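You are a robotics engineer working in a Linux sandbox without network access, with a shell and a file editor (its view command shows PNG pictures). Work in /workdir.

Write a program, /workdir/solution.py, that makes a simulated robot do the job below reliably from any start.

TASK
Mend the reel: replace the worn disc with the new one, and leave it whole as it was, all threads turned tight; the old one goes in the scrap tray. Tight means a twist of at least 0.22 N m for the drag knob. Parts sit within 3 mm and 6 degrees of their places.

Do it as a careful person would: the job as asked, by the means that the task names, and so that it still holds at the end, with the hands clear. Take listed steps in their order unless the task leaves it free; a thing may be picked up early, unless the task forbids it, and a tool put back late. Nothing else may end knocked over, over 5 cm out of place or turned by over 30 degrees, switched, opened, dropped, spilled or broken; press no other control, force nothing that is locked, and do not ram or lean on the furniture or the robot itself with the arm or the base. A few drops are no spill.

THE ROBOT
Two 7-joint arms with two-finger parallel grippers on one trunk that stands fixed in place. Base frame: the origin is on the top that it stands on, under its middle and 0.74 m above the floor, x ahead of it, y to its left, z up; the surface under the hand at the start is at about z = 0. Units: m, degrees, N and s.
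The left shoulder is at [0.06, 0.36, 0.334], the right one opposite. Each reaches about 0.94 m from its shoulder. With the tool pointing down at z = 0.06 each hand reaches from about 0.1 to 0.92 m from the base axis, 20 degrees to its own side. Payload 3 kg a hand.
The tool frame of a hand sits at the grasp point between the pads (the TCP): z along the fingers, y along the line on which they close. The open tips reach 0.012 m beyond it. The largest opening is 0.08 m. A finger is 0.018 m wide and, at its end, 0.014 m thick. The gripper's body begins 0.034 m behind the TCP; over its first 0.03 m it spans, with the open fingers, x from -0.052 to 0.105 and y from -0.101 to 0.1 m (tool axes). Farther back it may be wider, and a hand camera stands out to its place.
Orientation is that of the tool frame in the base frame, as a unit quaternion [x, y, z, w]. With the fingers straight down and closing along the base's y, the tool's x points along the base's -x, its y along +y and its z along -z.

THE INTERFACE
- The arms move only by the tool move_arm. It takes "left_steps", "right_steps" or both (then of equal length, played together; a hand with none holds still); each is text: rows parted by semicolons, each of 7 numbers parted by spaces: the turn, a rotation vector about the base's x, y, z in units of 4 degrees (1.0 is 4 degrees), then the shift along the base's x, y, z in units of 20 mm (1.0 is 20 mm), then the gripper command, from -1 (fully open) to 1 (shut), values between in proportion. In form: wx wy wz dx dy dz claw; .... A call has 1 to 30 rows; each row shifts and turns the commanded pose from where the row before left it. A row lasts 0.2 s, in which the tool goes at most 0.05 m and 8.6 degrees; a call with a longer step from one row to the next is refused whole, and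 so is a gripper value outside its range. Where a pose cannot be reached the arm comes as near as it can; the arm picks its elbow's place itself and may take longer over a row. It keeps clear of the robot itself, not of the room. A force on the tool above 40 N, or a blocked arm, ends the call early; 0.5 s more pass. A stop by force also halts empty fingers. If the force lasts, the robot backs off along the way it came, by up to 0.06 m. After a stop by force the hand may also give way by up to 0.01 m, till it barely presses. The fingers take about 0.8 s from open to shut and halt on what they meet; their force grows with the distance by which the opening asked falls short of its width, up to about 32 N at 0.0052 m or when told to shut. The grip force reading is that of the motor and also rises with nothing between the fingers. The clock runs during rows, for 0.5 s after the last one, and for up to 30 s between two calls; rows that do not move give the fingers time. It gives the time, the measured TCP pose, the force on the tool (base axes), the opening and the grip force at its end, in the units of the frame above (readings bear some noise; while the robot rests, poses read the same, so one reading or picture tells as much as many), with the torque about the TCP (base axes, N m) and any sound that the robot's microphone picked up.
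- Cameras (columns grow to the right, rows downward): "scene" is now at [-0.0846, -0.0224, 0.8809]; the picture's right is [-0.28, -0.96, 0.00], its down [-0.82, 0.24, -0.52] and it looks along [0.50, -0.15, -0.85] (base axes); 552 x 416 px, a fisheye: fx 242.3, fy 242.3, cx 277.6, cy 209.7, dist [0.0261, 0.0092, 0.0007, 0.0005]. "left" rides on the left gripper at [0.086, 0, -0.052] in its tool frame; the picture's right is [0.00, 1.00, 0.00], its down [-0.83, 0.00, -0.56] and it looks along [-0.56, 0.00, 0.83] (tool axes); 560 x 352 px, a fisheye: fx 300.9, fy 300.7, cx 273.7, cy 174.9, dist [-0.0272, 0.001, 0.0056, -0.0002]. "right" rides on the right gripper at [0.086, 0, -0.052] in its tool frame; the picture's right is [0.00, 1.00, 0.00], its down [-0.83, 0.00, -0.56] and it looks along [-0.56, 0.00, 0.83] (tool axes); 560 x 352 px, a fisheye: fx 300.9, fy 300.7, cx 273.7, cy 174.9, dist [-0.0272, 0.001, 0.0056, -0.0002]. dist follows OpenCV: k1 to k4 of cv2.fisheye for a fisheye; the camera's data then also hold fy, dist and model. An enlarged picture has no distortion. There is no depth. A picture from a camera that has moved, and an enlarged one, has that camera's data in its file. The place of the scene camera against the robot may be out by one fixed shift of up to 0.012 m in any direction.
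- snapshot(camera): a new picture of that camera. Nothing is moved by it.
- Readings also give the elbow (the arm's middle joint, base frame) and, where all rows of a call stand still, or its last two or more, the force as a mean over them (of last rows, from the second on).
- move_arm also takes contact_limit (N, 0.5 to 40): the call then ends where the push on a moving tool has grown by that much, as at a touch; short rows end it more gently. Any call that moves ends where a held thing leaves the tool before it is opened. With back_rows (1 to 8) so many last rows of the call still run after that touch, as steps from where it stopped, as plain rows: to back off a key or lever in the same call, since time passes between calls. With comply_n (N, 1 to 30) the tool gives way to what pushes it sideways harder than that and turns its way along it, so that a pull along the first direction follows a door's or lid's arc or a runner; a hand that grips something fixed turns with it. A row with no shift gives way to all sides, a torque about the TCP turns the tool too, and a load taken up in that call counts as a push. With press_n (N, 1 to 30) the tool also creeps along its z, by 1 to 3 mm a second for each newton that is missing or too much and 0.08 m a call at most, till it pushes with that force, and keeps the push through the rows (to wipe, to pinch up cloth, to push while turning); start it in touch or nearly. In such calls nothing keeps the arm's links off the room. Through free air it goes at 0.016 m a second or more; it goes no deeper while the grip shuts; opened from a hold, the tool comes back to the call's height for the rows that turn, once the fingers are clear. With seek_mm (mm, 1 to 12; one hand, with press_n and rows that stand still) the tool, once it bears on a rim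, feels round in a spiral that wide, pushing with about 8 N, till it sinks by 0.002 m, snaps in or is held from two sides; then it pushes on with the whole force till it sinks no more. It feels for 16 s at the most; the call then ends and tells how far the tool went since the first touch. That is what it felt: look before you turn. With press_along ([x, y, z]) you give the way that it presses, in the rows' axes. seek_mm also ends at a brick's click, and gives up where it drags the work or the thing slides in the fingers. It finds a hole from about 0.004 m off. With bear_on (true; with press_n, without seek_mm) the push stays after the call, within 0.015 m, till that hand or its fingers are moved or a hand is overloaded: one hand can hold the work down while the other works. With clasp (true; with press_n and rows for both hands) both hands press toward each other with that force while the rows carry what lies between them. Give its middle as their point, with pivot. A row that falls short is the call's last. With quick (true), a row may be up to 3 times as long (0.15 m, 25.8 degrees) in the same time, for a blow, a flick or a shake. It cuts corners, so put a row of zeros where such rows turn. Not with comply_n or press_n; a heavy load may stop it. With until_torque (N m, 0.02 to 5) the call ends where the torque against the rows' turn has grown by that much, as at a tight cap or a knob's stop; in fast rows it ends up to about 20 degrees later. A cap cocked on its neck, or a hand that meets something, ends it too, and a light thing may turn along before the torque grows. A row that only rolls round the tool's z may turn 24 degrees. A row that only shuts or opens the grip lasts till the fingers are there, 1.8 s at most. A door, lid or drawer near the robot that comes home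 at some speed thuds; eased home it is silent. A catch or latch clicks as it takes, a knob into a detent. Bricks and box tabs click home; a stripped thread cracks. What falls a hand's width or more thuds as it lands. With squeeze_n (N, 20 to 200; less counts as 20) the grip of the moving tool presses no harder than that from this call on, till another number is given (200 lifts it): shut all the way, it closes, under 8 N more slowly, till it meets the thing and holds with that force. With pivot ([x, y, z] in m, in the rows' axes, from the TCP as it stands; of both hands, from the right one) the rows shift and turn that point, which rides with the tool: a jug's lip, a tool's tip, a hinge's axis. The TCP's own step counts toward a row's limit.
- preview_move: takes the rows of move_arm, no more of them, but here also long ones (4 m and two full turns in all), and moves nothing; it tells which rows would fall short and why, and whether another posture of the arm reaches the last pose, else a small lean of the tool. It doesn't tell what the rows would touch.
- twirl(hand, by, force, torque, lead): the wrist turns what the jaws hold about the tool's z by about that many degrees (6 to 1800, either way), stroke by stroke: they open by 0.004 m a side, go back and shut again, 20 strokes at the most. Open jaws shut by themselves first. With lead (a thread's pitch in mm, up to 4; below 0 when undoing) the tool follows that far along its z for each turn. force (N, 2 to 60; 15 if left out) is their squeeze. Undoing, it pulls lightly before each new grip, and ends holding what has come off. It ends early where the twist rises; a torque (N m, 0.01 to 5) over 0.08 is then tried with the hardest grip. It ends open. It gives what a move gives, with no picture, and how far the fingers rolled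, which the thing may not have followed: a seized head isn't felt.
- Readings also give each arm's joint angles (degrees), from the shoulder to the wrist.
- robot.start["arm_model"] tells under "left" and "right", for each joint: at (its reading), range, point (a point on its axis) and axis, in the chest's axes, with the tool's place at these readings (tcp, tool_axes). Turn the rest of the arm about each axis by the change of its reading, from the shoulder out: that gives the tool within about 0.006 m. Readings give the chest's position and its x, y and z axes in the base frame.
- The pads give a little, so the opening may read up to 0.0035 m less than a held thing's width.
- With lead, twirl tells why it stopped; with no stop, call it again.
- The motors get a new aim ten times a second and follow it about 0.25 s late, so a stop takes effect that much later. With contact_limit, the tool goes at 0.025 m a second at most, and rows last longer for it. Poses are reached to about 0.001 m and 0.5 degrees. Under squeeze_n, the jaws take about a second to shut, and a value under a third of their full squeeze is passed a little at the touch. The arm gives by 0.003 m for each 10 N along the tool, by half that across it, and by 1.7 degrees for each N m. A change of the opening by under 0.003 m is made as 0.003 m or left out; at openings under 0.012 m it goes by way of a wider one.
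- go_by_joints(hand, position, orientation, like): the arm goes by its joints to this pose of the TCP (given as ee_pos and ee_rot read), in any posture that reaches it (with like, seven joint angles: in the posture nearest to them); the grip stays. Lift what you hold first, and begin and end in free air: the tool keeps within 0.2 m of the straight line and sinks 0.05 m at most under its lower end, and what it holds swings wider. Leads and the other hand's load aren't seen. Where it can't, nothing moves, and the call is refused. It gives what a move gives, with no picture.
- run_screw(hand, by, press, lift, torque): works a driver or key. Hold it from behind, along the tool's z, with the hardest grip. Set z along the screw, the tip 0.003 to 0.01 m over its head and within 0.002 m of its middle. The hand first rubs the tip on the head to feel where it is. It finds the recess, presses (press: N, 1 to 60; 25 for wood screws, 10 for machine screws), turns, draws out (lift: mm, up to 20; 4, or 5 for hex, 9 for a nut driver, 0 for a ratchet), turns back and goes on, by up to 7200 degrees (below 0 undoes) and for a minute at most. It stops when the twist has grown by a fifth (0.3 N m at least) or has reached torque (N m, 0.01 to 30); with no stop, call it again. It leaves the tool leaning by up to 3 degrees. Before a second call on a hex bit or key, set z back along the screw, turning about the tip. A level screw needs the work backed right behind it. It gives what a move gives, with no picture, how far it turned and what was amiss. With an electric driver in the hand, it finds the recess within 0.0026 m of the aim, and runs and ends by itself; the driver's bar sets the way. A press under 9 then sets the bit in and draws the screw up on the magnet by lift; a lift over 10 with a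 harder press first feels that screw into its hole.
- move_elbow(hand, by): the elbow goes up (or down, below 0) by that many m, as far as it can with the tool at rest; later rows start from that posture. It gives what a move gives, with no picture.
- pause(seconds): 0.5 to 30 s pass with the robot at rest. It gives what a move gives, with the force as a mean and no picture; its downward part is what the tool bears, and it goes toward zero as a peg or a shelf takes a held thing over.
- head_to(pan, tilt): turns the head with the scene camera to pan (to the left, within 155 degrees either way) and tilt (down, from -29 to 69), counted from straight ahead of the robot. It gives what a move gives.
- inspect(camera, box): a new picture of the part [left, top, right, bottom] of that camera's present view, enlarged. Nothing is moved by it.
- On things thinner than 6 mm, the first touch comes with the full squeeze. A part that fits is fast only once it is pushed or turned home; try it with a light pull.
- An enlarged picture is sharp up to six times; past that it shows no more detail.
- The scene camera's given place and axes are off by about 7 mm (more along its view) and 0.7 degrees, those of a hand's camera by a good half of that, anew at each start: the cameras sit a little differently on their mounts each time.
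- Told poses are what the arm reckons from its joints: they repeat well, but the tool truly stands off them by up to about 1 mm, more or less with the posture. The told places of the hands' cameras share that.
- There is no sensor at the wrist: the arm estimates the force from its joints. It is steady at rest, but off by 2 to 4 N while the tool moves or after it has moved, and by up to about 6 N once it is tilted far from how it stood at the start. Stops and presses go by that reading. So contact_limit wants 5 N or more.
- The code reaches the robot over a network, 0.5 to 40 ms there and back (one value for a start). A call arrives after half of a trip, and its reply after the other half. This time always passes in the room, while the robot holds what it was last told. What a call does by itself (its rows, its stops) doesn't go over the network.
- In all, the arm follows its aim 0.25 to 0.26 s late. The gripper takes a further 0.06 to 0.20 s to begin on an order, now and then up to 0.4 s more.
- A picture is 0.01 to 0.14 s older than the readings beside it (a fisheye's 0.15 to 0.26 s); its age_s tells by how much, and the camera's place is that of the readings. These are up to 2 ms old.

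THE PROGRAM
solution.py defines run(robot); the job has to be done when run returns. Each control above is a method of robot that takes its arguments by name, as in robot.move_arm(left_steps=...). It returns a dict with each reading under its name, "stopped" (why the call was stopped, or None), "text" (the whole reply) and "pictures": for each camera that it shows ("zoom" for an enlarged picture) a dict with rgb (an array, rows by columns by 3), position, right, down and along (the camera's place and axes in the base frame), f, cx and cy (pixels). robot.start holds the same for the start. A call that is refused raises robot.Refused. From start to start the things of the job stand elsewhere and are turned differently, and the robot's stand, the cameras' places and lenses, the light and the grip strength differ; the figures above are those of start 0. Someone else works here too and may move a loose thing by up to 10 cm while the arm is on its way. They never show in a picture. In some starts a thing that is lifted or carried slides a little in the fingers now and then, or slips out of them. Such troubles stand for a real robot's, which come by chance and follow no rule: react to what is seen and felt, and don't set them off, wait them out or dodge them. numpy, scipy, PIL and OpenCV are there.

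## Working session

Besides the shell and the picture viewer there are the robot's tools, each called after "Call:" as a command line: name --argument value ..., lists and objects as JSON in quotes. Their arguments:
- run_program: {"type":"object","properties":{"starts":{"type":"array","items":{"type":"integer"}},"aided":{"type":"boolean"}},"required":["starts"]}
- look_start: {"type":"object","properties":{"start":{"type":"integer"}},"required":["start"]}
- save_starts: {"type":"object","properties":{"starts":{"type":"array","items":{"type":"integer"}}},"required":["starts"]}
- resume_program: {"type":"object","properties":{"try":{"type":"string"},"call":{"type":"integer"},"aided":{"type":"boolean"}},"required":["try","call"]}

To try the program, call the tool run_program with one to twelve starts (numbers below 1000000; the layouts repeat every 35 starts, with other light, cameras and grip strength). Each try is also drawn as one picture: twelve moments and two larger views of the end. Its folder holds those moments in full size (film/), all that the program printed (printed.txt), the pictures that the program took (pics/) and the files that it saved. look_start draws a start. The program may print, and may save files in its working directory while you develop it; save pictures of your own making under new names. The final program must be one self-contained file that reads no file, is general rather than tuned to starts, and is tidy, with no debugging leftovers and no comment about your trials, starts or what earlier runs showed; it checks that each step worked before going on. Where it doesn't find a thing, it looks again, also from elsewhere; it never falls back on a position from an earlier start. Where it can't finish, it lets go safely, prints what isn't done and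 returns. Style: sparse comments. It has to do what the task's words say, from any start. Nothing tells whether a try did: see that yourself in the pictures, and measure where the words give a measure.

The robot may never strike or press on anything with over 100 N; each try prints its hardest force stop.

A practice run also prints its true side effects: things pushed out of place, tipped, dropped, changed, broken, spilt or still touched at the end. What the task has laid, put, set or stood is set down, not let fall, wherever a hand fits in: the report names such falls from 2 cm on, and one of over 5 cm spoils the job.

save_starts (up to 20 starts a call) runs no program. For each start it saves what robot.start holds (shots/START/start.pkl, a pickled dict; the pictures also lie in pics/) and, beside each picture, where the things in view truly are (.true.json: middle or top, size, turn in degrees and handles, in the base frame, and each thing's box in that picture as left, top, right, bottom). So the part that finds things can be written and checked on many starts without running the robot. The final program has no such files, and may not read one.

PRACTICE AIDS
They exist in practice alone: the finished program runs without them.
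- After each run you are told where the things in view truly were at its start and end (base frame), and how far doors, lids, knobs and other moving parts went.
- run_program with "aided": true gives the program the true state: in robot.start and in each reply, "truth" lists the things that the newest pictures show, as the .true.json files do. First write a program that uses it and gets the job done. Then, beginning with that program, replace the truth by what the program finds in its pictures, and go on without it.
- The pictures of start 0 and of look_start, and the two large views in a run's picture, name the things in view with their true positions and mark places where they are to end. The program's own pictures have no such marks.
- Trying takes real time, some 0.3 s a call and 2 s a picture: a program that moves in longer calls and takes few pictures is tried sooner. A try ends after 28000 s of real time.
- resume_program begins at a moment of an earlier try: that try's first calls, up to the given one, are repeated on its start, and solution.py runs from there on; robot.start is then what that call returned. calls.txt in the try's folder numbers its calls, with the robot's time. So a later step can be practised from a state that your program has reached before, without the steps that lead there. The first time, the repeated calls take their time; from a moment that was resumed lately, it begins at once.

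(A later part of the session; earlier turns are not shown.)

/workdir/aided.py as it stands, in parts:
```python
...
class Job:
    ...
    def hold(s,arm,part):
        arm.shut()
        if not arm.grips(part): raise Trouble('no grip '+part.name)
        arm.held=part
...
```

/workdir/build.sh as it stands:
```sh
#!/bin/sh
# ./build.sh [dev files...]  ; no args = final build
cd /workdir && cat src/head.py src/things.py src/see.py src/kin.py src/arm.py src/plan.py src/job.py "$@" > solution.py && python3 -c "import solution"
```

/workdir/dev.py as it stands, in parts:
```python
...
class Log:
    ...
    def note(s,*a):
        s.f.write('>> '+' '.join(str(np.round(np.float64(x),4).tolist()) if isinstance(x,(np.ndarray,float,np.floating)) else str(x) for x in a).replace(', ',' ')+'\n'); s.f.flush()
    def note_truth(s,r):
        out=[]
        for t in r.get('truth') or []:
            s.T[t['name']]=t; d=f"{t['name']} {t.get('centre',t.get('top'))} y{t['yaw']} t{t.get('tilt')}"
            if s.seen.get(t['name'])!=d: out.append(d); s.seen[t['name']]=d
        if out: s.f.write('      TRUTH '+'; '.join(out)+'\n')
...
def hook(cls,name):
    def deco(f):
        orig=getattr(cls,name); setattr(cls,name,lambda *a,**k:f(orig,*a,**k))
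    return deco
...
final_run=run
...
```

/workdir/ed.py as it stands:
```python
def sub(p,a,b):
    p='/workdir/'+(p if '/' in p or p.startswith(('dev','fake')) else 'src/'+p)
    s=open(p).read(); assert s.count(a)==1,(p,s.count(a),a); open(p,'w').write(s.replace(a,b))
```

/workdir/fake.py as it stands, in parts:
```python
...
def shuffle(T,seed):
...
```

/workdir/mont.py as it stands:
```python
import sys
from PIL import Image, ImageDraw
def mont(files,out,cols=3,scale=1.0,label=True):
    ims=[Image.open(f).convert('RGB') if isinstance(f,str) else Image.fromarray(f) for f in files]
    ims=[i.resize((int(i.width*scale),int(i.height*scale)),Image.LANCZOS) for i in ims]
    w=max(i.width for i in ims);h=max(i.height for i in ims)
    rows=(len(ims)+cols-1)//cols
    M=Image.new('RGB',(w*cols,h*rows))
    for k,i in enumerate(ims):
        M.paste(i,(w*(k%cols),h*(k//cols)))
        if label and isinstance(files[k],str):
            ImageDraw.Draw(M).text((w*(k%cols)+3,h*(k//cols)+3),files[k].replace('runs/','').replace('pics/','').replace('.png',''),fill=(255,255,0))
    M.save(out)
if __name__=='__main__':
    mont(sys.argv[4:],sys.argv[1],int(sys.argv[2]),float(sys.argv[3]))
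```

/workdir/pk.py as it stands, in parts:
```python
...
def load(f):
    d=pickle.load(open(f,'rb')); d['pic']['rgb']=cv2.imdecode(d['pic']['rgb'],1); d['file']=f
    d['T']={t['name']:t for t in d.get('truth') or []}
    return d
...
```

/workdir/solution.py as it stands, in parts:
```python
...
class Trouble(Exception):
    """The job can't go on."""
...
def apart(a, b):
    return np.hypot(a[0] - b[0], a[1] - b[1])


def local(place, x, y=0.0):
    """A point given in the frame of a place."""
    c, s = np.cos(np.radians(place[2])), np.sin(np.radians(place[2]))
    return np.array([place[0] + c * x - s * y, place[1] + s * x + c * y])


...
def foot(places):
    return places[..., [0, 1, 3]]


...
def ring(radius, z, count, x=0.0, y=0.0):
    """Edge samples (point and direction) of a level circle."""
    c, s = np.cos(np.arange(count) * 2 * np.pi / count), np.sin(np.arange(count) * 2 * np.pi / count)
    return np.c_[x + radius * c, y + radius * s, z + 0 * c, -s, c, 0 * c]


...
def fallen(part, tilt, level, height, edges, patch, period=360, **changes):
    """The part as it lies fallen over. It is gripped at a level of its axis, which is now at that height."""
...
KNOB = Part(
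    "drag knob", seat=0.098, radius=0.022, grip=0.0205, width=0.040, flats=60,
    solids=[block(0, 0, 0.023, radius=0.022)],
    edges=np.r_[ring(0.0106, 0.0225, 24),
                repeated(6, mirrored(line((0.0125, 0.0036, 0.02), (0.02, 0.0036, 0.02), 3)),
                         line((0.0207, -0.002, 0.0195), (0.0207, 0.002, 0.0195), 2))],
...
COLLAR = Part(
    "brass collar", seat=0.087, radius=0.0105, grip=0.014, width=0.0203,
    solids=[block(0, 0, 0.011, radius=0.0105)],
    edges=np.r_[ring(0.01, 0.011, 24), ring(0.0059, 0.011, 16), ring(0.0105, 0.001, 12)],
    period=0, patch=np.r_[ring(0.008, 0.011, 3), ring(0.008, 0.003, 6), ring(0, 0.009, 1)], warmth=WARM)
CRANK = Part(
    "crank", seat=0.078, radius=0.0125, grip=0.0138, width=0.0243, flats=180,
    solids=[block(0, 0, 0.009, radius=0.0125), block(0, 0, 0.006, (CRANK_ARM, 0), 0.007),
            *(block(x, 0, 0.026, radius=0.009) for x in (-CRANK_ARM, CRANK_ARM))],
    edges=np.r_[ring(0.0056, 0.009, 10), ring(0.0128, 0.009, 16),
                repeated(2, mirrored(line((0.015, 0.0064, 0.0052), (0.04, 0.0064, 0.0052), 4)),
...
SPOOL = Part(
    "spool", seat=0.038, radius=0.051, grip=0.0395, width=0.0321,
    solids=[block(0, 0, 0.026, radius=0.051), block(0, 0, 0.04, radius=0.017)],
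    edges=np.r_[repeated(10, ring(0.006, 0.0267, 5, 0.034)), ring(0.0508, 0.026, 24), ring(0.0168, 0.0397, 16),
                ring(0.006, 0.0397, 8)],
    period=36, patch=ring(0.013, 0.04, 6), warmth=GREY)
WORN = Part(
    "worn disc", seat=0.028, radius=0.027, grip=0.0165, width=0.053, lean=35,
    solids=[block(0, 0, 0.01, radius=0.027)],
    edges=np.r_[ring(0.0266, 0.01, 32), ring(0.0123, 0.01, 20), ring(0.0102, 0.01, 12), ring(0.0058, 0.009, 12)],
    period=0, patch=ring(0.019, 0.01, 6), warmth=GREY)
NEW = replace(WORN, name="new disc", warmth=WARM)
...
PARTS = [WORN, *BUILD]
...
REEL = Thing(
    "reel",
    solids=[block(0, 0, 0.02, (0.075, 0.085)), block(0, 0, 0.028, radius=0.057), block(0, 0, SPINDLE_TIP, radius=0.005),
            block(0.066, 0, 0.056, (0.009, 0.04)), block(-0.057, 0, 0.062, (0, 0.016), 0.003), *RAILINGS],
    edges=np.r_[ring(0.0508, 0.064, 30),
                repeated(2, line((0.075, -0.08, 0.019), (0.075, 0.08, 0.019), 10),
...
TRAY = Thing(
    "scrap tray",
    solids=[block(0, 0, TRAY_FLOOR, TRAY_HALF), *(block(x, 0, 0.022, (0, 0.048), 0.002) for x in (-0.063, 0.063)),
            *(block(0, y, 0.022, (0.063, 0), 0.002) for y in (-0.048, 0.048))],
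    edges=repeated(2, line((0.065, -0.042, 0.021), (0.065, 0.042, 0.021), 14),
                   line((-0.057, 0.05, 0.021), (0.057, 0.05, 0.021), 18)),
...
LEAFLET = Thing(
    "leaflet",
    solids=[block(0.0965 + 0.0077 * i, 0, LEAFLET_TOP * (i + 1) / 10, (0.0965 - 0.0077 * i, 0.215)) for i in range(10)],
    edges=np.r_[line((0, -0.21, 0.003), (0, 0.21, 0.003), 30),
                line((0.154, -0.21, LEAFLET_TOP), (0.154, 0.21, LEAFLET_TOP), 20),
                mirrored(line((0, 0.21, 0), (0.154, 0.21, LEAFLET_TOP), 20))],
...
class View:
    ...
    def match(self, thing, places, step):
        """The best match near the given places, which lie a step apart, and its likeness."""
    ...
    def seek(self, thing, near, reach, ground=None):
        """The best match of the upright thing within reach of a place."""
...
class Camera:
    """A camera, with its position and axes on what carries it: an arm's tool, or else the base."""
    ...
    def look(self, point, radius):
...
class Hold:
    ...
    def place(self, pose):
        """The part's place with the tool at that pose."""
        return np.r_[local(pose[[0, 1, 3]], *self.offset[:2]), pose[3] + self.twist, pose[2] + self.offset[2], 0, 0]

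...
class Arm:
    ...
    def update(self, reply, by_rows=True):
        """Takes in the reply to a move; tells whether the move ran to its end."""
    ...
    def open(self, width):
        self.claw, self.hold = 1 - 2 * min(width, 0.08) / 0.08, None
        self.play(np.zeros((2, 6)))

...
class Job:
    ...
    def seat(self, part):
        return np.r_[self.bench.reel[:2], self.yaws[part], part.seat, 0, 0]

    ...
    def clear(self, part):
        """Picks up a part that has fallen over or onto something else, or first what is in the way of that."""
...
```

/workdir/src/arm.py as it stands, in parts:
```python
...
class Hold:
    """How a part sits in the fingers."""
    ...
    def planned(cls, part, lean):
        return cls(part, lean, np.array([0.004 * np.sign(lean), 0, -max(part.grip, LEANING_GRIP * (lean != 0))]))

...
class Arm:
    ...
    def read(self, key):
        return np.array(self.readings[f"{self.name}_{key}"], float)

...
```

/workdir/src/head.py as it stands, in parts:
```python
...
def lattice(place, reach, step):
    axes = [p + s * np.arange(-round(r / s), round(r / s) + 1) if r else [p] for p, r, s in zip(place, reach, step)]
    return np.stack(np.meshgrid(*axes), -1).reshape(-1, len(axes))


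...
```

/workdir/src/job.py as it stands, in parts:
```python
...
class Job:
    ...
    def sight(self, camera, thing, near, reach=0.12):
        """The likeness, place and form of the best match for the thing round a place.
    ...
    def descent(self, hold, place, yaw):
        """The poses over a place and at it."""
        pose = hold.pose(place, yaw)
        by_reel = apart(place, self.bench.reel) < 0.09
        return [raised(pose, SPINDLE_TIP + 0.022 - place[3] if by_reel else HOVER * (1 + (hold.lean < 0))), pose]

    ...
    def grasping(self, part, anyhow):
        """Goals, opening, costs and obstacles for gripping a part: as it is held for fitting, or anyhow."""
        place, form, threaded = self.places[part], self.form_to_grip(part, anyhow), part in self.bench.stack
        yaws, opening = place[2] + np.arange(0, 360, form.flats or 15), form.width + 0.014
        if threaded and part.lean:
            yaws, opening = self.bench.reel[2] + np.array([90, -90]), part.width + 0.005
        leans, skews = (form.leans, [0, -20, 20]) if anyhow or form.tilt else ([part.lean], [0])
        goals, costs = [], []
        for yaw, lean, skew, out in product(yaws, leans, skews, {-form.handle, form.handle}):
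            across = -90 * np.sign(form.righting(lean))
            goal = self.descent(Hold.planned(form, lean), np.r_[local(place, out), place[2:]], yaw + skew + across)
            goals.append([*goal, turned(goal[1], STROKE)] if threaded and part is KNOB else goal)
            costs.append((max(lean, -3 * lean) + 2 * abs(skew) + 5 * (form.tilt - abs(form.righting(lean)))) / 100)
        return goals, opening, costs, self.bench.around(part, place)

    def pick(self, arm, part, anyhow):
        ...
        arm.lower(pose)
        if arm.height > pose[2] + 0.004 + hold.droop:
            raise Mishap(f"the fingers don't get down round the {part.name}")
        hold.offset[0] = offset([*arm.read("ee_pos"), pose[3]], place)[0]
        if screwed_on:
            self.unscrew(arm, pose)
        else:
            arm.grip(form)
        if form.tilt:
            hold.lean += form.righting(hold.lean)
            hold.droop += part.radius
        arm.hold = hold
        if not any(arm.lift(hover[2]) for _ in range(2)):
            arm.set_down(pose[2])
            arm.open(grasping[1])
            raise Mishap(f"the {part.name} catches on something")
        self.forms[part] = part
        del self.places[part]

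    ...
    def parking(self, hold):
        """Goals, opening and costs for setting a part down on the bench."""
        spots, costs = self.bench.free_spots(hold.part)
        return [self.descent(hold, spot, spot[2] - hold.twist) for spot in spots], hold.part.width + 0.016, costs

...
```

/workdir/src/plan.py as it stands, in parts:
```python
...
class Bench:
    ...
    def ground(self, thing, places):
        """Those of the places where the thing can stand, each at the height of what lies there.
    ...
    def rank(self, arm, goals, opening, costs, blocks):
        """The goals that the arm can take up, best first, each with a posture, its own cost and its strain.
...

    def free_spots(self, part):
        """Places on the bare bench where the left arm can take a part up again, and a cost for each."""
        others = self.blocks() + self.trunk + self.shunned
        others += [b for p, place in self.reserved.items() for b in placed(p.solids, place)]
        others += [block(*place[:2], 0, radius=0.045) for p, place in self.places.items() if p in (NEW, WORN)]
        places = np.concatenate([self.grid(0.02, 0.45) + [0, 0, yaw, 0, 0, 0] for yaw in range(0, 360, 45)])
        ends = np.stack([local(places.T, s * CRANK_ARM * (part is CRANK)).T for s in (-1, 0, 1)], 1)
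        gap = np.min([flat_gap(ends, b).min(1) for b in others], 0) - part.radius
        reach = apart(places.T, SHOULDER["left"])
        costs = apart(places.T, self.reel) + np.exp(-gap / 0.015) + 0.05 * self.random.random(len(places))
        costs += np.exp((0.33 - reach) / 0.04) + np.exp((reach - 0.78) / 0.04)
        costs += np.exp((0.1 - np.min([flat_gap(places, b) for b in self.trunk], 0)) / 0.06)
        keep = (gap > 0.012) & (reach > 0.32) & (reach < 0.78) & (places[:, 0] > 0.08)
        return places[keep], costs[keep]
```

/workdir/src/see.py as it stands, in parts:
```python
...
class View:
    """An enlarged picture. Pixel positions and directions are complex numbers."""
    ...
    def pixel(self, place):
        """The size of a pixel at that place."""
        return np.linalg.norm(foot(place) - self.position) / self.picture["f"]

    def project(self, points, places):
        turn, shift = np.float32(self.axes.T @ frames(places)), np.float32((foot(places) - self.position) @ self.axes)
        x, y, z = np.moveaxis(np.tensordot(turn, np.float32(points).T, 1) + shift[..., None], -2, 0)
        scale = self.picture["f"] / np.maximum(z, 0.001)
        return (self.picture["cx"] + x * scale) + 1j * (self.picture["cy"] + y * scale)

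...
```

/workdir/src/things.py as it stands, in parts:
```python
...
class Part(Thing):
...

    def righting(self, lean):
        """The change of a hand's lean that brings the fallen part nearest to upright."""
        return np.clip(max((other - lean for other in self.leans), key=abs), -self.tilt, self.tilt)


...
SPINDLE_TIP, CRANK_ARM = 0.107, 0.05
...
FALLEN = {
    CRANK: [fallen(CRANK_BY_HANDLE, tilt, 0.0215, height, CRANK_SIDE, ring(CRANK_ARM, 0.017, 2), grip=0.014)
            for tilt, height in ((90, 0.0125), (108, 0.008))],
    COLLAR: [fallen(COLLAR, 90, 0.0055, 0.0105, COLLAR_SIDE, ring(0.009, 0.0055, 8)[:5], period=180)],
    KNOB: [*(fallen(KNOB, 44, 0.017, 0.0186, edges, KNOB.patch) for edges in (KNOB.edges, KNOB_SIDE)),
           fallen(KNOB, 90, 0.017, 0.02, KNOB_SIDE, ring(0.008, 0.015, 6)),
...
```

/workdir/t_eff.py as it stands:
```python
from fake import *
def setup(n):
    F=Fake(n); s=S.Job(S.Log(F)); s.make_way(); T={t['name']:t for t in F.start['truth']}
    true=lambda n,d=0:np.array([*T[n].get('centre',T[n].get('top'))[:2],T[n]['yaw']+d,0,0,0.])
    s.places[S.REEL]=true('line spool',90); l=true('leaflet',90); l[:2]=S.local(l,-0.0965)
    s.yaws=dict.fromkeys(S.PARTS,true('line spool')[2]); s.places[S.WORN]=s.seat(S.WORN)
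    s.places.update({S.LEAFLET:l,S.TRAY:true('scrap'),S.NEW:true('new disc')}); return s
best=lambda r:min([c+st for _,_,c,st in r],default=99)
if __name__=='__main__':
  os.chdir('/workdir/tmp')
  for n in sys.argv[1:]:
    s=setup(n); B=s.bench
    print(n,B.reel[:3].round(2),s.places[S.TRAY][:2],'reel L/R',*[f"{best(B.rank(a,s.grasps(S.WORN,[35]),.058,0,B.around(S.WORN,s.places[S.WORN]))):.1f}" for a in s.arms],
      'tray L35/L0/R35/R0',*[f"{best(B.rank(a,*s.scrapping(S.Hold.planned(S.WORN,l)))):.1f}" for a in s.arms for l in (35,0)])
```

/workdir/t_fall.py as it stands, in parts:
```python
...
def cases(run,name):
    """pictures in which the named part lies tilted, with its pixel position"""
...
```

```bash
cd /workdir && python3 - <<'EOF'
import pickle
s=pickle.load(open('shots/21/start.pkl','rb'))
open('res.py','w').write('''
# resume rig for 030_start21 (aided): state from truth
_MODEL=%r
def run(robot):
    R=Log(robot); st=dict(robot.start); st.update(robot.pause(seconds=.5)); st.setdefault('arm_model',_MODEL); st.setdefault('chest position',%r)
    pics={}
    for c in('left','right','scene'):
        r=robot.snapshot(camera=c); pics[c]=r['pictures'][c]; R.note_truth(r)
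    st['pictures']=pics; R.start=st; R.last=dict(st); final_run(R)
def _survey(s):
    s.head=Camera(s.robot,'scene',s.robot.start['pictures']['scene'])
    s.places[REEL]=np.array([.297,-.1273,45,0,0,0.]); l=np.array([.509,.02,43,0,0,0.]); l[:2]=local(l,-.0965)
    s.yaws=dict.fromkeys(PARTS,-45.); P=lambda *a:np.array([*a,0,0.])
    s.places.update({LEAFLET:l,TRAY:P(.157,0,-33,0),NEW:s.seat(NEW),SPOOL:s.seat(SPOOL),WORN:P(.157,-.001,0,.004),COLLAR:P(.262,.037,0,0),KNOB:P(.322,-.298,-39,0)})
    t=Log.it.T['reel crank']; s.places[CRANK]=P(*t['centre'][:2],0,0)
    p,_=s.head.look(foot(s.places[REEL]),.15).match(REEL,s.places[REEL][None],[.006,.006,1,.008,0,0]); s.head.position-=foot(p-s.places[REEL])
    s.lost.add(CRANK); s.unsure=True
Job.survey=_survey; Job.reserve_room=lambda s:None
def _peek(arm,tag):
    Log.it.note('PEEK',tag); Log.it.snapshot(camera=arm.name)
@hook(Arm,'play')
def _(orig,s,steps,**o):
    held=s.hold or getattr(s,'_was',None); s._was=s.hold; r=orig(s,steps,**o)
    if held: _peek(s,'')
    return r
@hook(Job,'fit')
def _(orig,s,part): raise Trouble('rig done')
''' % (s['arm_model'], s['chest position']))
EOF
./build.sh dev.py res.py
```

```text
(no output)
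```

Call:
resume_program --try "030_start21" --call 257 --aided true

```text
start 21: the program ran to its end; ended at 785 s after 59 calls; force stops 0; side effects: none; picture: runs/032_start21/film.png
truly, at the start (base frame, m): new disc middle [0.483, -0.285, 0.005], turned 171.0 degrees; line spool middle [0.297, -0.127, 0.058], turned -45.0 degrees; reel crank middle [0.297, -0.127, 0.091], turned -45.0 degrees; brass collar middle [0.297, -0.127, 0.092], turned -45.0 degrees; drag knob middle [0.297, -0.127, 0.109], turned -45.0 degrees; scrap top [0.157, 0.0, 0.004], turned -33.0 degrees; leaflet middle [0.509, 0.02, 0.133], turned -47.0 degrees
truly, at the end (base frame, m): line spool middle [0.297, -0.128, 0.058], turned -41.0 degrees; reel crank middle [0.477, -0.172, 0.013], turned 140.0 degrees; brass collar middle [0.262, 0.037, 0.005], turned -82.0 degrees; drag knob middle [0.322, -0.298, 0.012], turned -39.0 degrees; worn disc middle [0.157, -0.001, 0.009], turned 38.0 degrees; scrap top [0.157, 0.0, 0.004], turned -33.0 degrees
Stopped, as rig done. Not done: fitting the crank, fitting the brass collar, fitting the drag knob.
```

```bash
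cd /workdir; grep -vE "^>> see|PEEK" runs/032_start21/log.txt | sed -E 's/^ +TRUTH .*reel crank ([^;]*).*/   T \1/' | grep -v TRUTH | cut -c1-170 | tail -42; grep "see.*crank" runs/032_start21/log.txt | tail -9 | cut -c1-130
```

```text
   T [0.443, -0.233, 0.011] y128.0 t108
>> STEP ('clear' 'crank')
#8 mo l 2r t682 [0.34 0.5181 0.44] [179.8 0] F[-3.3 -2.0 0.6] Tz0.05 o0.0301 g0.0 
#10 mo l 30r t690 [0.5271 0.1011 0.417] [-141.9 35] F[-2.6 1.5 1.0] Tz0.39 o0.0301 g0.0 
#11 mo l 25r t695 [0.4832 -0.2665 0.0656] [-142.0 35] F[-1.7 0.7 1.3] Tz0.31 o0.0301 g0.1 
#12 mo l 2r t696 [0.4832 -0.2664 0.0654] [-142.0 35] F[-1.8 0.7 1.3] Tz0.31 o0.0329 g0.2 
#14 mo l 2r t698 [0.4832 -0.2664 0.0654] [-142.0 35] F[-1.7 0.6 1.4] Tz0.31 o0.0439 g0.0 
#16 mo l 2r t699 [0.4832 -0.2664 0.0654] [-142.0 35] F[-1.7 0.7 1.3] Tz0.31 o0.0301 g0.0 
#19 mo l 15r contact=8 t704 [0.483 -0.2641 0.0169] [-142.0 35] F[-3.7 -0.2 0.5] Tz0.38 o0.0301 g0.1 
#20 mo l 3r squeeze=30 t706 [0.4829 -0.264 0.0167] [-141.7 35] F[-3.8 -0.3 1.1] Tz0.36 o0.0149 g27.9 
   T [0.442, -0.232, 0.011] y128.0 t108
#21 mo l* 11r contact=12 t708 [0.4827 -0.2649 0.0651] [-141.7 35] F[-3.7 0.9 -1.3] Tz0.29 o0.0149 g28.3 
   T [0.442, -0.233, 0.059] y128.0 t108
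#24 mo l* 16r t716 [0.4926 -0.2686 0.1125] [-179.8 -25] F[-1.4 -1.0 -0.6] Tz0.04 o0.0149 g27.6 
   T [0.491, -0.219, 0.099] y90.0 t48
#26 mo l* 30r contact=6 t722 [0.493 -0.2686 0.0532] [-179.8 -25] F[-1.0 -2.0 1.5] Tz0.08 o0.0149 g28.1 
   T [0.492, -0.219, 0.039] y90.0 t48
#27 mo l* 24r contact=6 t727 [0.4923 -0.2691 0.0164] [-179.9 -25] F[-0.9 -1.0 1.3] Tz0.19 o0.0151 g28.5 stopped in row 22 (left hand): TOUCH
   T [0.492, -0.219, 0.013] y87.0 t88
#29 mo l 2r t728 [0.4923 -0.2691 0.0163] [-179.8 -25] F[-1.7 -0.7 0.1] Tz0.13 o0.0331 g0.2 
   T [0.491, -0.218, 0.012] y81.0 t90
#31 mo l 21r contact=12 t733 [0.4921 -0.2687 0.1127] [-179.9 -25] F[-0.7 -2.9 -2.0] Tz-0.04 o0.0331 g0.2 
>> STEP ('clear' 'crank')
#33 mo l 2r t735 [0.4921 -0.2687 0.1125] [-179.9 -25] F[-0.7 -3.1 -2.0] Tz-0.04 o0.0292 g0.2 
#35 mo l 30r t743 [0.4923 -0.2673 0.1124] [-8.8 0] F[-1.2 -1.0 0.0] Tz0.16 o0.0292 g0.0 
#36 mo l 3r t744 [0.492 -0.2673 0.0619] [-8.8 0] F[-0.5 -0.2 -0.1] Tz0.16 o0.0292 g0.1 
#38 mo l 15r contact=8 t748 [0.4951 -0.2676 0.0145] [-5.6 0] F[-0.3 0.4 0.9] Tz0.3 o0.0292 g0.0 
#39 mo l 3r squeeze=30 t750 [0.4951 -0.2677 0.0145] [-5.6 0] F[-0.2 0.3 0.9] Tz0.3 o0.0151 g27.9 
   T [0.491, -0.217, 0.012] y81.0 t91
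#40 mo l* 11r contact=12 t753 [0.4948 -0.2678 0.0625] [-5.6 0] F[-1.9 -1.6 -1.5] Tz0.02 o0.0151 g27.8 
   T [0.491, -0.217, 0.06] y81.0 t91
#43 mo l* 16r t759 [0.5241 -0.1983 0.0622] [45.0 50] F[-0.3 -4.1 -2.0] Tz0.26 o0.0151 g28.0 
   T [0.485, -0.165, 0.054] y133.0 t41
#45 mo l* 30r contact=6 t764 [0.5243 -0.1982 0.0257] [45.0 50] F[-0.6 -2.2 0.7] Tz0.18 o0.0151 g27.6 stopped in row 21 (left hand): TOUCH
   T [0.486, -0.165, 0.018] y133.0 t41
#47 mo l* 8r press_n=8 t766 [0.5244 -0.1983 0.0257] [45.0 50] F[-0.6 0.2 8.7] Tz0.15 o0.0151 g28.3 
#49 mo l 2r t768 [0.5243 -0.1983 0.0256] [45.1 50] F[-0.2 -1.7 0.5] Tz0.15 o0.0331 g0.1 
   T [0.477, -0.172, 0.013] y140.0 t0
#51 mo l 9r contact=12 t770 [0.5242 -0.1978 0.0581] [45.1 50] F[-0.6 -1.7 -1.2] Tz-0.08 o0.0331 g0.2 
>> STEP ('<lambda>' 'crank')
#54 mo l 30r t779 [0.4315 0.1617 0.4404] [84.7 31] F[-0.6 -3.0 0.1] Tz0.07 o0.0331 g0.0 
#55 mo l 27r t785 [0.3399 0.52 0.4404] [150.1 0] F[0.1 -2.5 1.1] Tz0.19 o0.0331 g0.1 
>> see p0032 left crank@108 0.32 [0.5009 -0.1077 0.0265] [-131.0 0.0 0.0] err [9.9 110.3 26.5] 0.2s
>> see p0037 left crank 0.28 [0.4849 -0.2171 0.0] [-262.0 0.0 0.0] err [-6.1 0.9 0.0] 0.2s
>> see p0037 left crank 0.34 [0.4837 -0.2127 -0.0] [-275.0 14.0 0.0] err [-7.3 5.3 -0.0] 0.1s
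>> see p0037 left crank@90 0.43 [0.4995 -0.2181 0.0] [-276.0 0.0 0.0] err [8.5 -0.1 0.0] 0.2s
>> see p0037 left crank@108 0.40 [0.4962 -0.2178 0.0] [-276.0 0.0 0.0] err [5.2 0.2 0.0] 0.2s
>> see p0052 left crank 0.46 [0.4773 -0.1722 0.0] [140.0 0.0 0.0] err [0.3 -0.2 0.0] 0.3s
>> see p0052 left crank 0.46 [0.478 -0.173 0.0013] [140.0 -2.0 -1.0] err [1.0 -1.0 1.3] 0.1s
>> see p0052 left crank@90 0.30 [0.4026 -0.0976 0.0] [131.0 0.0 0.0] err [-74.4 74.4 0.0] 0.3s
>> see p0052 left crank@108 0.28 [0.5496 -0.1699 0.0] [222.0 0.0 0.0] err [72.6 2.1 0.0] 0.3s
```

```bash
cd /workdir && ./build.sh dev.py && cat > t_21.py <<'EOF'
from t_eff import *
import json,cv2
os.chdir('/workdir/tmp'); s=setup('21'); B=s.bench; P=lambda *a:np.array([*a,0,0.])
s.places.update({S.NEW:s.seat(S.NEW),S.SPOOL:s.seat(S.SPOOL),S.WORN:P(.157,-.001,0,.004),S.COLLAR:P(.262,.037,0,0),S.KNOB:P(.322,-.298,-39,0)})
for c in([.443,-.233,128],[.491,-.16,128]):
    s.places[S.CRANK]=P(*S.local(c,0,-.008),128,0); s.forms[S.CRANK]=S.FALLEN[S.CRANK][1]
    for a in s.arms: print(c,a.name,[(int(g[0,4]),round(k,1),round(float(st),1)) for g,_,k,st in B.rank(a,*s.grasping(S.CRANK,False))][:5])
class Cam:
    arm=None
    def look(s,*a): return s.v
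for n,c in((308,[.443,-.233]),(320,[.5,-.2]),(353,[.5,-.2]),(360,[.5,-.2]),(371,[.491,-.16]),(403,[.491,-.16])):
    f=f'/workdir/runs/030_start21/pics/{n}_zoom'; p=json.load(open(f+'.json')); p['rgb']=cv2.imread(f+'.png')[...,::-1]
    cam=Cam(); cam.v=S.View(p,np.array(p['position']),np.array([p[k] for k in('right','down','along')]).T); cam.v.tag=''
    l,q,form=s.sight(cam,S.CRANK,P(*c,0,0)); print(n,round(l,2),q.round(3),form.tilt)
EOF
python3 t_21.py 2>&1 | sed 's/np.float64//g'
```

```text
[0.443, -0.233, 128] left [(0, (2.9), 0.2), (0, (2.9), 0.5), (0, (2.9), 0.6), (0, (3.3), 0.6), (0, (3.3), 0.6)]
[0.443, -0.233, 128] right [(0, (2.9), 0.2), (0, (2.9), 0.3), (0, (3.3), 0.6), (0, (3.3), 0.7), (0, (2.9), 1.2)]
[0.491, -0.16, 128] left []
[0.491, -0.16, 128] right []
308 0.56 [  0.446  -0.228 127.881   0.      0.      0.   ] 108
320 0.34 [ 0.52  -0.236 69.911  0.     0.     0.   ] 108
353 0.45 [ 0.52  -0.235 69.488  0.     0.     0.   ] 108
360 0.4 [ 0.523 -0.239 73.355  0.     0.     0.   ] 108
371 0.24 [  0.487  -0.166 -36.112   0.      0.      0.   ] 108
403 0.21 [  0.483  -0.167 -77.629   0.      0.      0.   ] 0
```

```bash
cd /workdir && cat t_fall.py | head -30; cat > t_21b.py <<'EOF'
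import json,cv2,numpy as np,solution as S
out=[]
def view(n):
    f=f'/workdir/runs/030_start21/pics/{n}_zoom'; p=json.load(open(f+'.json')); p['rgb']=cv2.imread(f+'.png')[...,::-1]
    return S.View(p,np.array(p['position']),np.array([p[k] for k in('right','down','along')]).T)
A,Bq,C=[.446,-.228,128],[.52,-.236,70],[*S.local([.491,-.16,128],0,-.008),128]
CASES=((308,A),(320,Bq),(353,Bq),(360,Bq),(371,C),(403,C),(328,Bq),(416,C))
if __name__=='__main__':
  for n,c in CASES:
    v=view(n); f=S.FALLEN[S.CRANK][-1]; q,l=v.match(f,S.lattice([*c,0,0,0],[.014,.014,8,0,0,0],[.002,.002,4,0,0,0]),[.002,.002,4,0,0,0]); print(n,round(l,2),q[:3].round(3))
    u=v.project(np.array([[0,0.008,.01]]),q[None])[0,0]; k=175/(.07/v.pixel(q)); M=np.array([[k,0,175-k*u.real],[0,k,175-k*u.imag]])
    im=cv2.warpAffine(np.ascontiguousarray(v.picture['rgb'][...,::-1]),M,(350,350),flags=cv2.INTER_CUBIC)
    for z in (v.project(f.edges[:,:3],q[None])[0]-u)*k+175+175j: cv2.circle(im,(int(z.real),int(z.imag)),1,(0,0,255),-1)
    out.append(im)
  cv2.imwrite('tmp/m.png',np.vstack([np.hstack(out[:4]),np.hstack(out[4:])]))
EOF
./build.sh; python3 t_21b.py
```

```text
import sys,numpy as np,cv2,pk
from mont import mont
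def cases(run,name):
    """pictures in which the named part lies tilted, with its pixel position"""
    for d in pk.pics(run):
        t=d['T'].get(name)
        if not t or (t.get('tilt') or 0)<20: continue
        c=np.array(t['centre']); r=(c-d['position'])@d['axes']; p=d['pic']; h,w=p['rgb'].shape[:2]
        if r[2]<=0: continue
        u=np.array([p['cx'],p['cy']])+p['f']*r[:2]/r[2]; s=p['f']/np.linalg.norm(r)
        if (u>0.03*s).all() and (u<np.array([w,h])-0.03*s).all(): yield d,t,u,s
def crop(im,u,s,R,size=330):
    k=size/(2*R*s); return cv2.warpAffine(im,np.array([[k,0,size/2-k*u[0]],[0,k,size/2-k*u[1]]]),(size,size),flags=cv2.INTER_CUBIC)
ALL=[('026_start117','reel crank',.07),('025_start73','reel crank',.07),('025_start76','reel crank',.07),('025_start84','reel crank',.07),('025_start89','drag knob',.035),('025_start71','drag knob',.035),('025_start79','drag knob',.035),('025_start122','brass collar',.03)]
if __name__=='__main__':
    out=[]
    for run,name,R in ALL:
        C=list(cases(run,name)); print(run,name,len(C),C[-1][1] if C else '')
        for head in (0,1):
            c=[x for x in C if (x[0]['camera']=='scene')==head]
            if c:
                d,t,u,s=max(c,key=lambda x:x[3]); im=crop(d['pic']['rgb'],u,s,R); cv2.putText(im,f"{run[-3:]} t{t['tilt']} {d['camera']}",(4,18),0,0.6,(255,0,255),2); out.append(im)
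    mont(out,'tmp/m.png',4,1.0)
308 0.61 [  0.446  -0.228 127.818]
320 0.39 [ 0.52  -0.236 69.9  ]
353 0.5 [ 0.52  -0.235 69.492]
360 0.45 [ 0.523 -0.24  71.601]
371 0.5 [  0.5    -0.153 127.414]
403 0.51 [  0.495  -0.152 127.361]
328 0.48 [ 0.533 -0.239 69.492]
416 0.58 [  0.509  -0.157 127.785]
```

View /workdir/tmp/m.png

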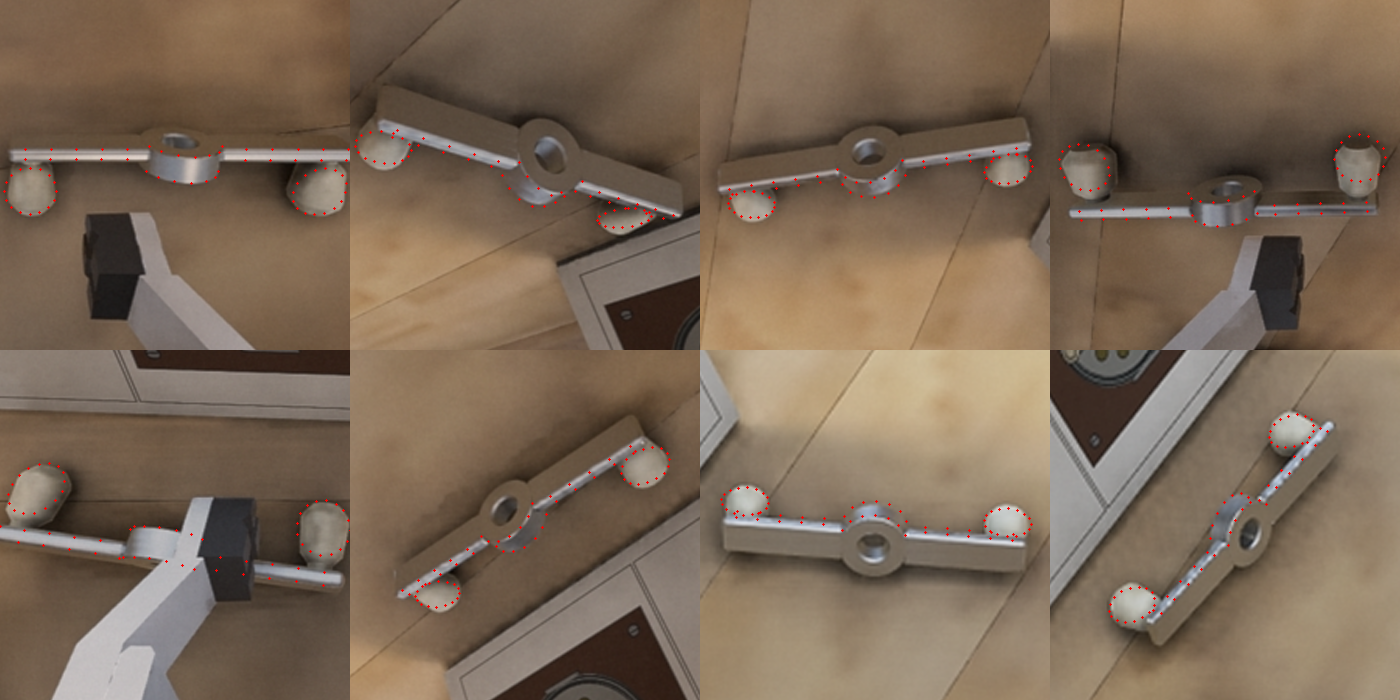

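```bash
cd /workdir && cat > t_21c.py <<'EOF'
import sys,glob,pickle,random,numpy as np,cv2,solution as S
from solution import ring,line
from t_21b import view,CASES
from t_fall import cases
H=ring(.05,.017,2); PATCH=np.r_[H,ring(.0128,.0045,4)[1:2]]
under=np.r_[S.CRANK_SIDE,ring(.0056,0,12),ring(.0128,0,16)[9:]]
over=np.r_[S.CRANK_SIDE,ring(.0056,.009,12)]
def F(e,p,t): return S.fallen(S.CRANK_BY_HANDLE,t,.0215,{90:.0125,108:.008}[t],e,p)
V=[(S.CRANK_SIDE,H),(S.CRANK_SIDE,PATCH),(under,PATCH),(over,PATCH)]
if sys.argv[1]=='t':
    L=[(f'21/{n}',view(n),c,108) for n,c in CASES]
    for run in('026_start117','025_start73','025_start76','025_start84','025_start79','028_start178','028_start184','027_start141','027_start143','032_start21'):
        C=[c for c in cases(run,'reel crank') if c[1]['tilt'] in(90,108) and c[1]['centre'][2]<.014]
        if not C: continue
        C=[c for c in C if c[1]['centre']==C[-1][1]['centre']]
        for d,t,u,s in [c for c in C if c[0]['camera']=='scene'][-1:]+sorted([c for c in C if c[0]['camera']!='scene'],key=lambda c:-c[3])[:2]:
            L.append((run[:3]+run[9:]+d['camera'][0],S.View(d['pic'],d['position'],d['axes']),[*t['centre'][:2],0],t['tilt']))
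    for n,v,c,t in L: print(n,t,*[f"{v.seek(F(e,p,t),np.array([*c[:2],0,0,0,0.]),.06)[1]:.2f}"[1:] for e,p in V],end=' | ')
else:
    class R: start=pickle.load(open('shots/19/start.pkl','rb'))
    job=S.Job(R); TH={t.name:t for t in S.PARTS+[S.REEL,S.TRAY,S.LEAFLET]}
    files=sorted(glob.glob('runs/02[0146]_*/p0*.pkl')); random.seed(1); random.shuffle(files); Fp=[]; M=[]
    for f in files:
        d=pickle.load(open(f,'rb'))
        if d['tag'] not in('locate','sight') or 'leaflet' not in d['places'] or 'start117' in f or 'crank' not in d['places']: continue
        if len(Fp)>110: break
        v=S.View({**d['pic'],'rgb':cv2.imdecode(d['pic']['rgb'],1)},d['position'],d['axes']); place=d['places']['crank']
        job.places.clear(); job.places.update({TH[k]:q.copy() for k,q in d['places'].items()}); near=np.array([*d['point'][:2],0,0,0,0])
        sc=lambda:[max(v.seek(F(e,p,t),near,.12,job.bench.ground)[1] for t in (90,108)) for e,p in V]
        if S.apart(place,near)>.2: Fp.append(sc())
        elif S.apart(place,near)<.001 and place[3]<.01: M.append(v.seek(S.CRANK,place,.12,job.bench.ground)[1]-np.array(sc()))
    print('\nfalse',np.sort(Fp,0)[-4:].T.round(2).tolist(),'\nmargin',len(M),np.sort(M,0)[:3].T.round(2).tolist())
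EOF
export OMP_NUM_THREADS=1 OPENBLAS_NUM_THREADS=1; (timeout 560 python3 t_21c.py f > tmp/f.txt 2>&1 &) ; timeout 560 python3 t_21c.py t; sleep 200; cat tmp/f.txt
```

```text
21/308 108 .61 .61 .53 .54 | 21/320 108 .39 .39 .43 .34 | 21/353 108 .50 .50 .46 .43 | 21/360 108 .45 .45 .36 .42 | 21/371 108 .50 .50 .37 .42 | 21/403 108 .51 .51 .52 .43 | 21/328 108 .48 .48 .47 .40 | 21/416 108 .58 .58 .56 .50 | 026117s 90 .51 .51 .42 .42 | 026117l 90 .51 .51 .46 .48 | 026117l 90 .49 .49 .46 .47 | 02573s 90 .65 .65 .57 .60 | 02573l 90 .56 .56 .44 .49 | 02573l 90 .57 .57 .43 .51 | 02576s 108 .61 .61 .54 .54 | 02576l 108 .44 .44 .43 .40 | 02576l 108 .62 .62 .58 .55 | 02584s 108 .66 .66 .56 .56 | 02584l 108 .63 .63 .53 .58 | 02584l 108 .36 .36 .35 .29 | 02579s 108 .50 .50 .50 .38 | 02579l 108 .63 .63 .60 .58 | 02579l 108 .57 .57 .50 .52 | 028178s 108 .59 .59 .52 .49 | 028178l 108 .49 .49 .39 .44 | 028178l 108 .51 .51 .40 .45 | 028184s 108 .51 .51 .48 .41 | 028184l 108 .57 .57 .48 .46 | 028184l 108 .52 .52 .42 .47 | 027141s 108 .56 .56 .53 .45 | 027141l 108 .42 .42 .33 .45 | 027141l 108 .53 .53 .44 .48 | 027143s 108 .27 .25 .26 .25 | 027143l 108 .36 .36 .26 .42 | 027143l 108 .33 .33 .28 .39 | 03221l 90 .43 .43 .32 .45 | 03221l 90 .53 .53 .49 .44 | 
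```

```bash
cd /workdir && cat tmp/f.txt; ./build.sh dev.py; cat >> t_21.py <<'EOF'
    if n>370:
        f=S.FALLEN[S.CRANK][1]
        print([round(cam.v.seek(f,P(*c,0,0),r,g)[1],2) for r in(.06,.12) for g in(None,B.ground)],B.ground(f,P(.497,-.153,128,0)[None]),s.places[S.LEAFLET],[t.name for t in s.places])
EOF
python3 t_21.py 2>&1 | tail -4 | sed 's/np.float64//g'
```

```text
371 0.24 [  0.487  -0.166 -36.112   0.      0.      0.   ] 108
[(0.5), (0.29), (0.5), (0.29)] [] [ 0.42420468  0.05983418 -5.          0.          0.          0.        ] ['reel', 'worn disc', 'leaflet', 'scrap tray', 'new disc', 'spool', 'brass collar', 'drag knob', 'crank']
403 0.21 [  0.483  -0.167 -77.629   0.      0.      0.   ] 0
[(0.51), (0.23), (0.51), (0.23)] [] [ 0.42420468  0.05983418 -5.          0.          0.          0.        ] ['reel', 'worn disc', 'leaflet', 'scrap tray', 'new disc', 'spool', 'brass collar', 'drag knob', 'crank']
```

```bash
cd /workdir && cat tmp/f.txt; python3 - <<'EOF'
s=open('t_21.py').read()
s=s.replace("s.places.update({S.NEW","s.places[S.REEL]=P(.297,-.1273,45,0); s.places[S.LEAFLET]=P(*S.local([.509,.02,43],-.0965),43,0); s.places[S.TRAY]=P(.157,0,-33,0)\ns.places.update({S.NEW",1)
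s=s[:s.index("    if n>370:")]
s+='''
for n in range(9,15):
    f=f'/workdir/runs/030_start21/pics/{n:03d}_zoom'; p=json.load(open(f+'.json')); p['rgb']=cv2.imread(f+'.png')[...,::-1]
    v=S.View(p,np.array(p['position']),np.array([p[k] for k in('right','down','along')]).T); v.tag=''
    if n==12: print(n,s.places[S.LEAFLET].round(3),[np.round(x,3) for x in v.seek(S.LEAFLET,s.places[S.LEAFLET],.12)])
'''
open('t_21.py','w').write(s)
EOF
python3 t_21.py 2>&1 | sed 's/np.float64//g'
```

```text
false [[0.37, 0.4, 0.45, 0.46], [0.37, 0.4, 0.45, 0.46], [0.33, 0.34, 0.42, 0.43], [0.34, 0.34, 0.43, 0.44]] 
margin 17 [[0.22, 0.3, 0.31], [0.14, 0.3, 0.31], [0.22, 0.32, 0.33], [0.21, 0.34, 0.36]]
[0.443, -0.233, 128] left [(35, (2.8), 0.1), (0, (2.9), 0.1), (35, (2.8), 0.1), (0, (2.9), 0.1), (35, (3.2), 0.3)]
[0.443, -0.233, 128] right [(35, (2.8), 0.1), (35, (2.8), 0.1), (35, (2.8), 0.1), (35, (2.8), 0.1), (35, (3.2), 0.3)]
[0.491, -0.16, 128] left []
[0.491, -0.16, 128] right []
308 0.56 [  0.446  -0.228 127.881   0.      0.      0.   ] 108
320 0.36 [ 4.9400e-01 -1.1400e-01 -1.2568e+02  2.7000e-02  0.0000e+00  0.0000e+00] 90
353 0.45 [ 0.52  -0.235 69.577  0.     0.     0.   ] 108
360 0.4 [ 0.523 -0.24  71.582  0.     0.     0.   ] 108
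371 0.45 [  0.5    -0.153 127.246   0.      0.      0.   ] 108
403 0.46 [  0.495  -0.152 127.356   0.      0.      0.   ] 108
12 [ 0.438 -0.046 43.     0.     0.     0.   ] [array([ 0.447, -0.052, 43.47 ,  0.   ,  0.   ,  0.   ]), (0.617)]
```

```bash
cd /workdir && cat > tmp/e7.py <<'EOF'
import sys; sys.path.insert(0,'/workdir')
from ed import sub
sub('things.py', '''    def righting(self, lean):
        """The change of a hand's lean that brings the fallen part nearest to upright."""
        return np.clip(max((other - lean for other in self.leans), key=abs), -self.tilt, self.tilt)
''', '''    def righting(self, lean, twist):
        """The change of a hand's lean that brings the fallen part, held at that twist, nearest to upright."""
        way = np.sin(np.radians(twist)) if self.period == 360 else 0
        changes = [other - lean for other in self.leans if (other - lean) * way >= 0]
        return np.clip(max(changes, key=abs, default=0), -self.tilt, self.tilt)
''')
sub('things.py', '''ring(CRANK_ARM, 0.017, 2), grip=0.014)
            for tilt, height in''', '''ring(CRANK_ARM, 0.017, 2), grip=0.014,
                   leans=(-30, 0, 20, 35, 50)) for tilt, height in''')
sub('job.py', '''        leans, skews = (form.leans''', '''        if form.tilt:
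            yaws = np.r_[yaws - 90, yaws + 90]
        leans, skews = (form.leans''')
sub('job.py', '''            across = -90 * np.sign(form.righting(lean))
            goal = self.descent(Hold.planned(form, lean), np.r_[local(place, out), place[2:]], yaw + skew + across)
''', '''            goal = self.descent(Hold.planned(form, lean), np.r_[local(place, out), place[2:]], yaw + skew)
''')
sub('job.py', '''            costs.append((max(lean, -3 * lean) + 2 * abs(skew) + 5 * (form.tilt - abs(form.righting(lean)))) / 100)
''', '''            tilt_left = form.tilt - abs(form.righting(lean, place[2] - yaw))
            costs.append((max(lean, -3 * lean) + 2 * abs(skew) + 10 * tilt_left) / 100)
''')
sub('job.py', "form.righting(hold.lean)", "form.righting(hold.lean, hold.twist)")
sub('job.py', "self.bench.free_spots(hold.part)", "self.bench.free_spots(hold.part, 0.015 + 4 * hold.droop)")
sub('plan.py', '''    def free_spots(self, part):
        """Places on the bare bench where the left arm can take a part up again, and a cost for each."""
''', '''    def free_spots(self, part, room):
        """Places on the bare bench where the left arm can take a part up again; those with less room cost more."""
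''')
sub('plan.py', '''        costs = apart(places.T, self.reel) + np.exp(-gap / 0.015) + 0.05 * self.random.random(len(places))
''', '''        costs = apart(places.T, self.reel) + room / 0.015 * np.exp(-gap / room) + 0.05 * self.random.random(len(places))
''')
EOF
python3 tmp/e7.py && ./build.sh dev.py && python3 t_21.py 2>&1 | sed 's/np.float64//g' | head -4; ./build.sh dev.py res.py
```

```text
[0.443, -0.233, 128] left [(35, (4.6), 0.1), (35, (4.6), 0.1), (35, (4.6), 0.2), (35, (4.6), 0.2), (35, (5.0), 0.3)]
[0.443, -0.233, 128] right [(50, (3.7), 0.6), (50, (3.7), 0.6), (50, (3.7), 0.6), (35, (4.6), 0.1), (35, (4.6), 0.1)]
[0.491, -0.16, 128] left [(0, (7.8), 0.7), (0, (7.8), 0.7), (0, (7.8), 0.9), (0, (7.8), 0.8), (0, (7.8), 1.0)]
[0.491, -0.16, 128] right [(0, (7.8), 0.7), (0, (7.8), 0.7), (0, (7.8), 0.8), (0, (7.8), 0.9), (0, (7.8), 0.8)]
```

Call:
resume_program --try "030_start21" --call 257 --aided true

```text
start 21: the program ran to its end; ended at 746 s after 41 calls; force stops 0; side effects: none; picture: runs/033_start21/film.png
truly, at the start (base frame, m): new disc middle [0.483, -0.285, 0.005], turned 171.0 degrees; line spool middle [0.297, -0.127, 0.058], turned -45.0 degrees; reel crank middle [0.297, -0.127, 0.091], turned -45.0 degrees; brass collar middle [0.297, -0.127, 0.092], turned -45.0 degrees; drag knob middle [0.297, -0.127, 0.109], turned -45.0 degrees; scrap top [0.157, 0.0, 0.004], turned -33.0 degrees; leaflet middle [0.509, 0.02, 0.133], turned -47.0 degrees
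truly, at the end (base frame, m): line spool middle [0.297, -0.128, 0.058], turned -41.0 degrees; reel crank middle [0.463, -0.289, 0.013], turned 93.0 degrees; brass collar middle [0.262, 0.037, 0.005], turned -82.0 degrees; drag knob middle [0.322, -0.298, 0.012], turned -39.0 degrees; worn disc middle [0.157, -0.001, 0.009], turned 38.0 degrees; scrap top [0.157, 0.0, 0.004], turned -33.0 degrees
Stopped, as rig done. Not done: fitting the crank, fitting the brass collar, fitting the drag knob.
```

Call:
resume_program --try "030_start21" --call 326 --aided true

```text
start 21: the program ran to its end; ended at 871 s after 11 calls; force stops 0; side effects: none; picture: runs/034_start21/film.png
truly, at the start (base frame, m): new disc middle [0.483, -0.285, 0.005], turned 171.0 degrees; line spool middle [0.297, -0.127, 0.058], turned -45.0 degrees; reel crank middle [0.297, -0.127, 0.091], turned -45.0 degrees; brass collar middle [0.297, -0.127, 0.092], turned -45.0 degrees; drag knob middle [0.297, -0.127, 0.109], turned -45.0 degrees; scrap top [0.157, 0.0, 0.004], turned -33.0 degrees; leaflet middle [0.509, 0.02, 0.133], turned -47.0 degrees
truly, at the end (base frame, m): line spool middle [0.297, -0.128, 0.058], turned -41.0 degrees; reel crank middle [0.479, -0.17, 0.013], turned 130.0 degrees; brass collar middle [0.262, 0.037, 0.005], turned -82.0 degrees; drag knob middle [0.322, -0.298, 0.012], turned -39.0 degrees; worn disc middle [0.157, -0.001, 0.009], turned 38.0 degrees; scrap top [0.157, 0.0, 0.004], turned -33.0 degrees
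Stopped, as rig done. Not done: fitting the crank, fitting the brass collar, fitting the drag knob.
```

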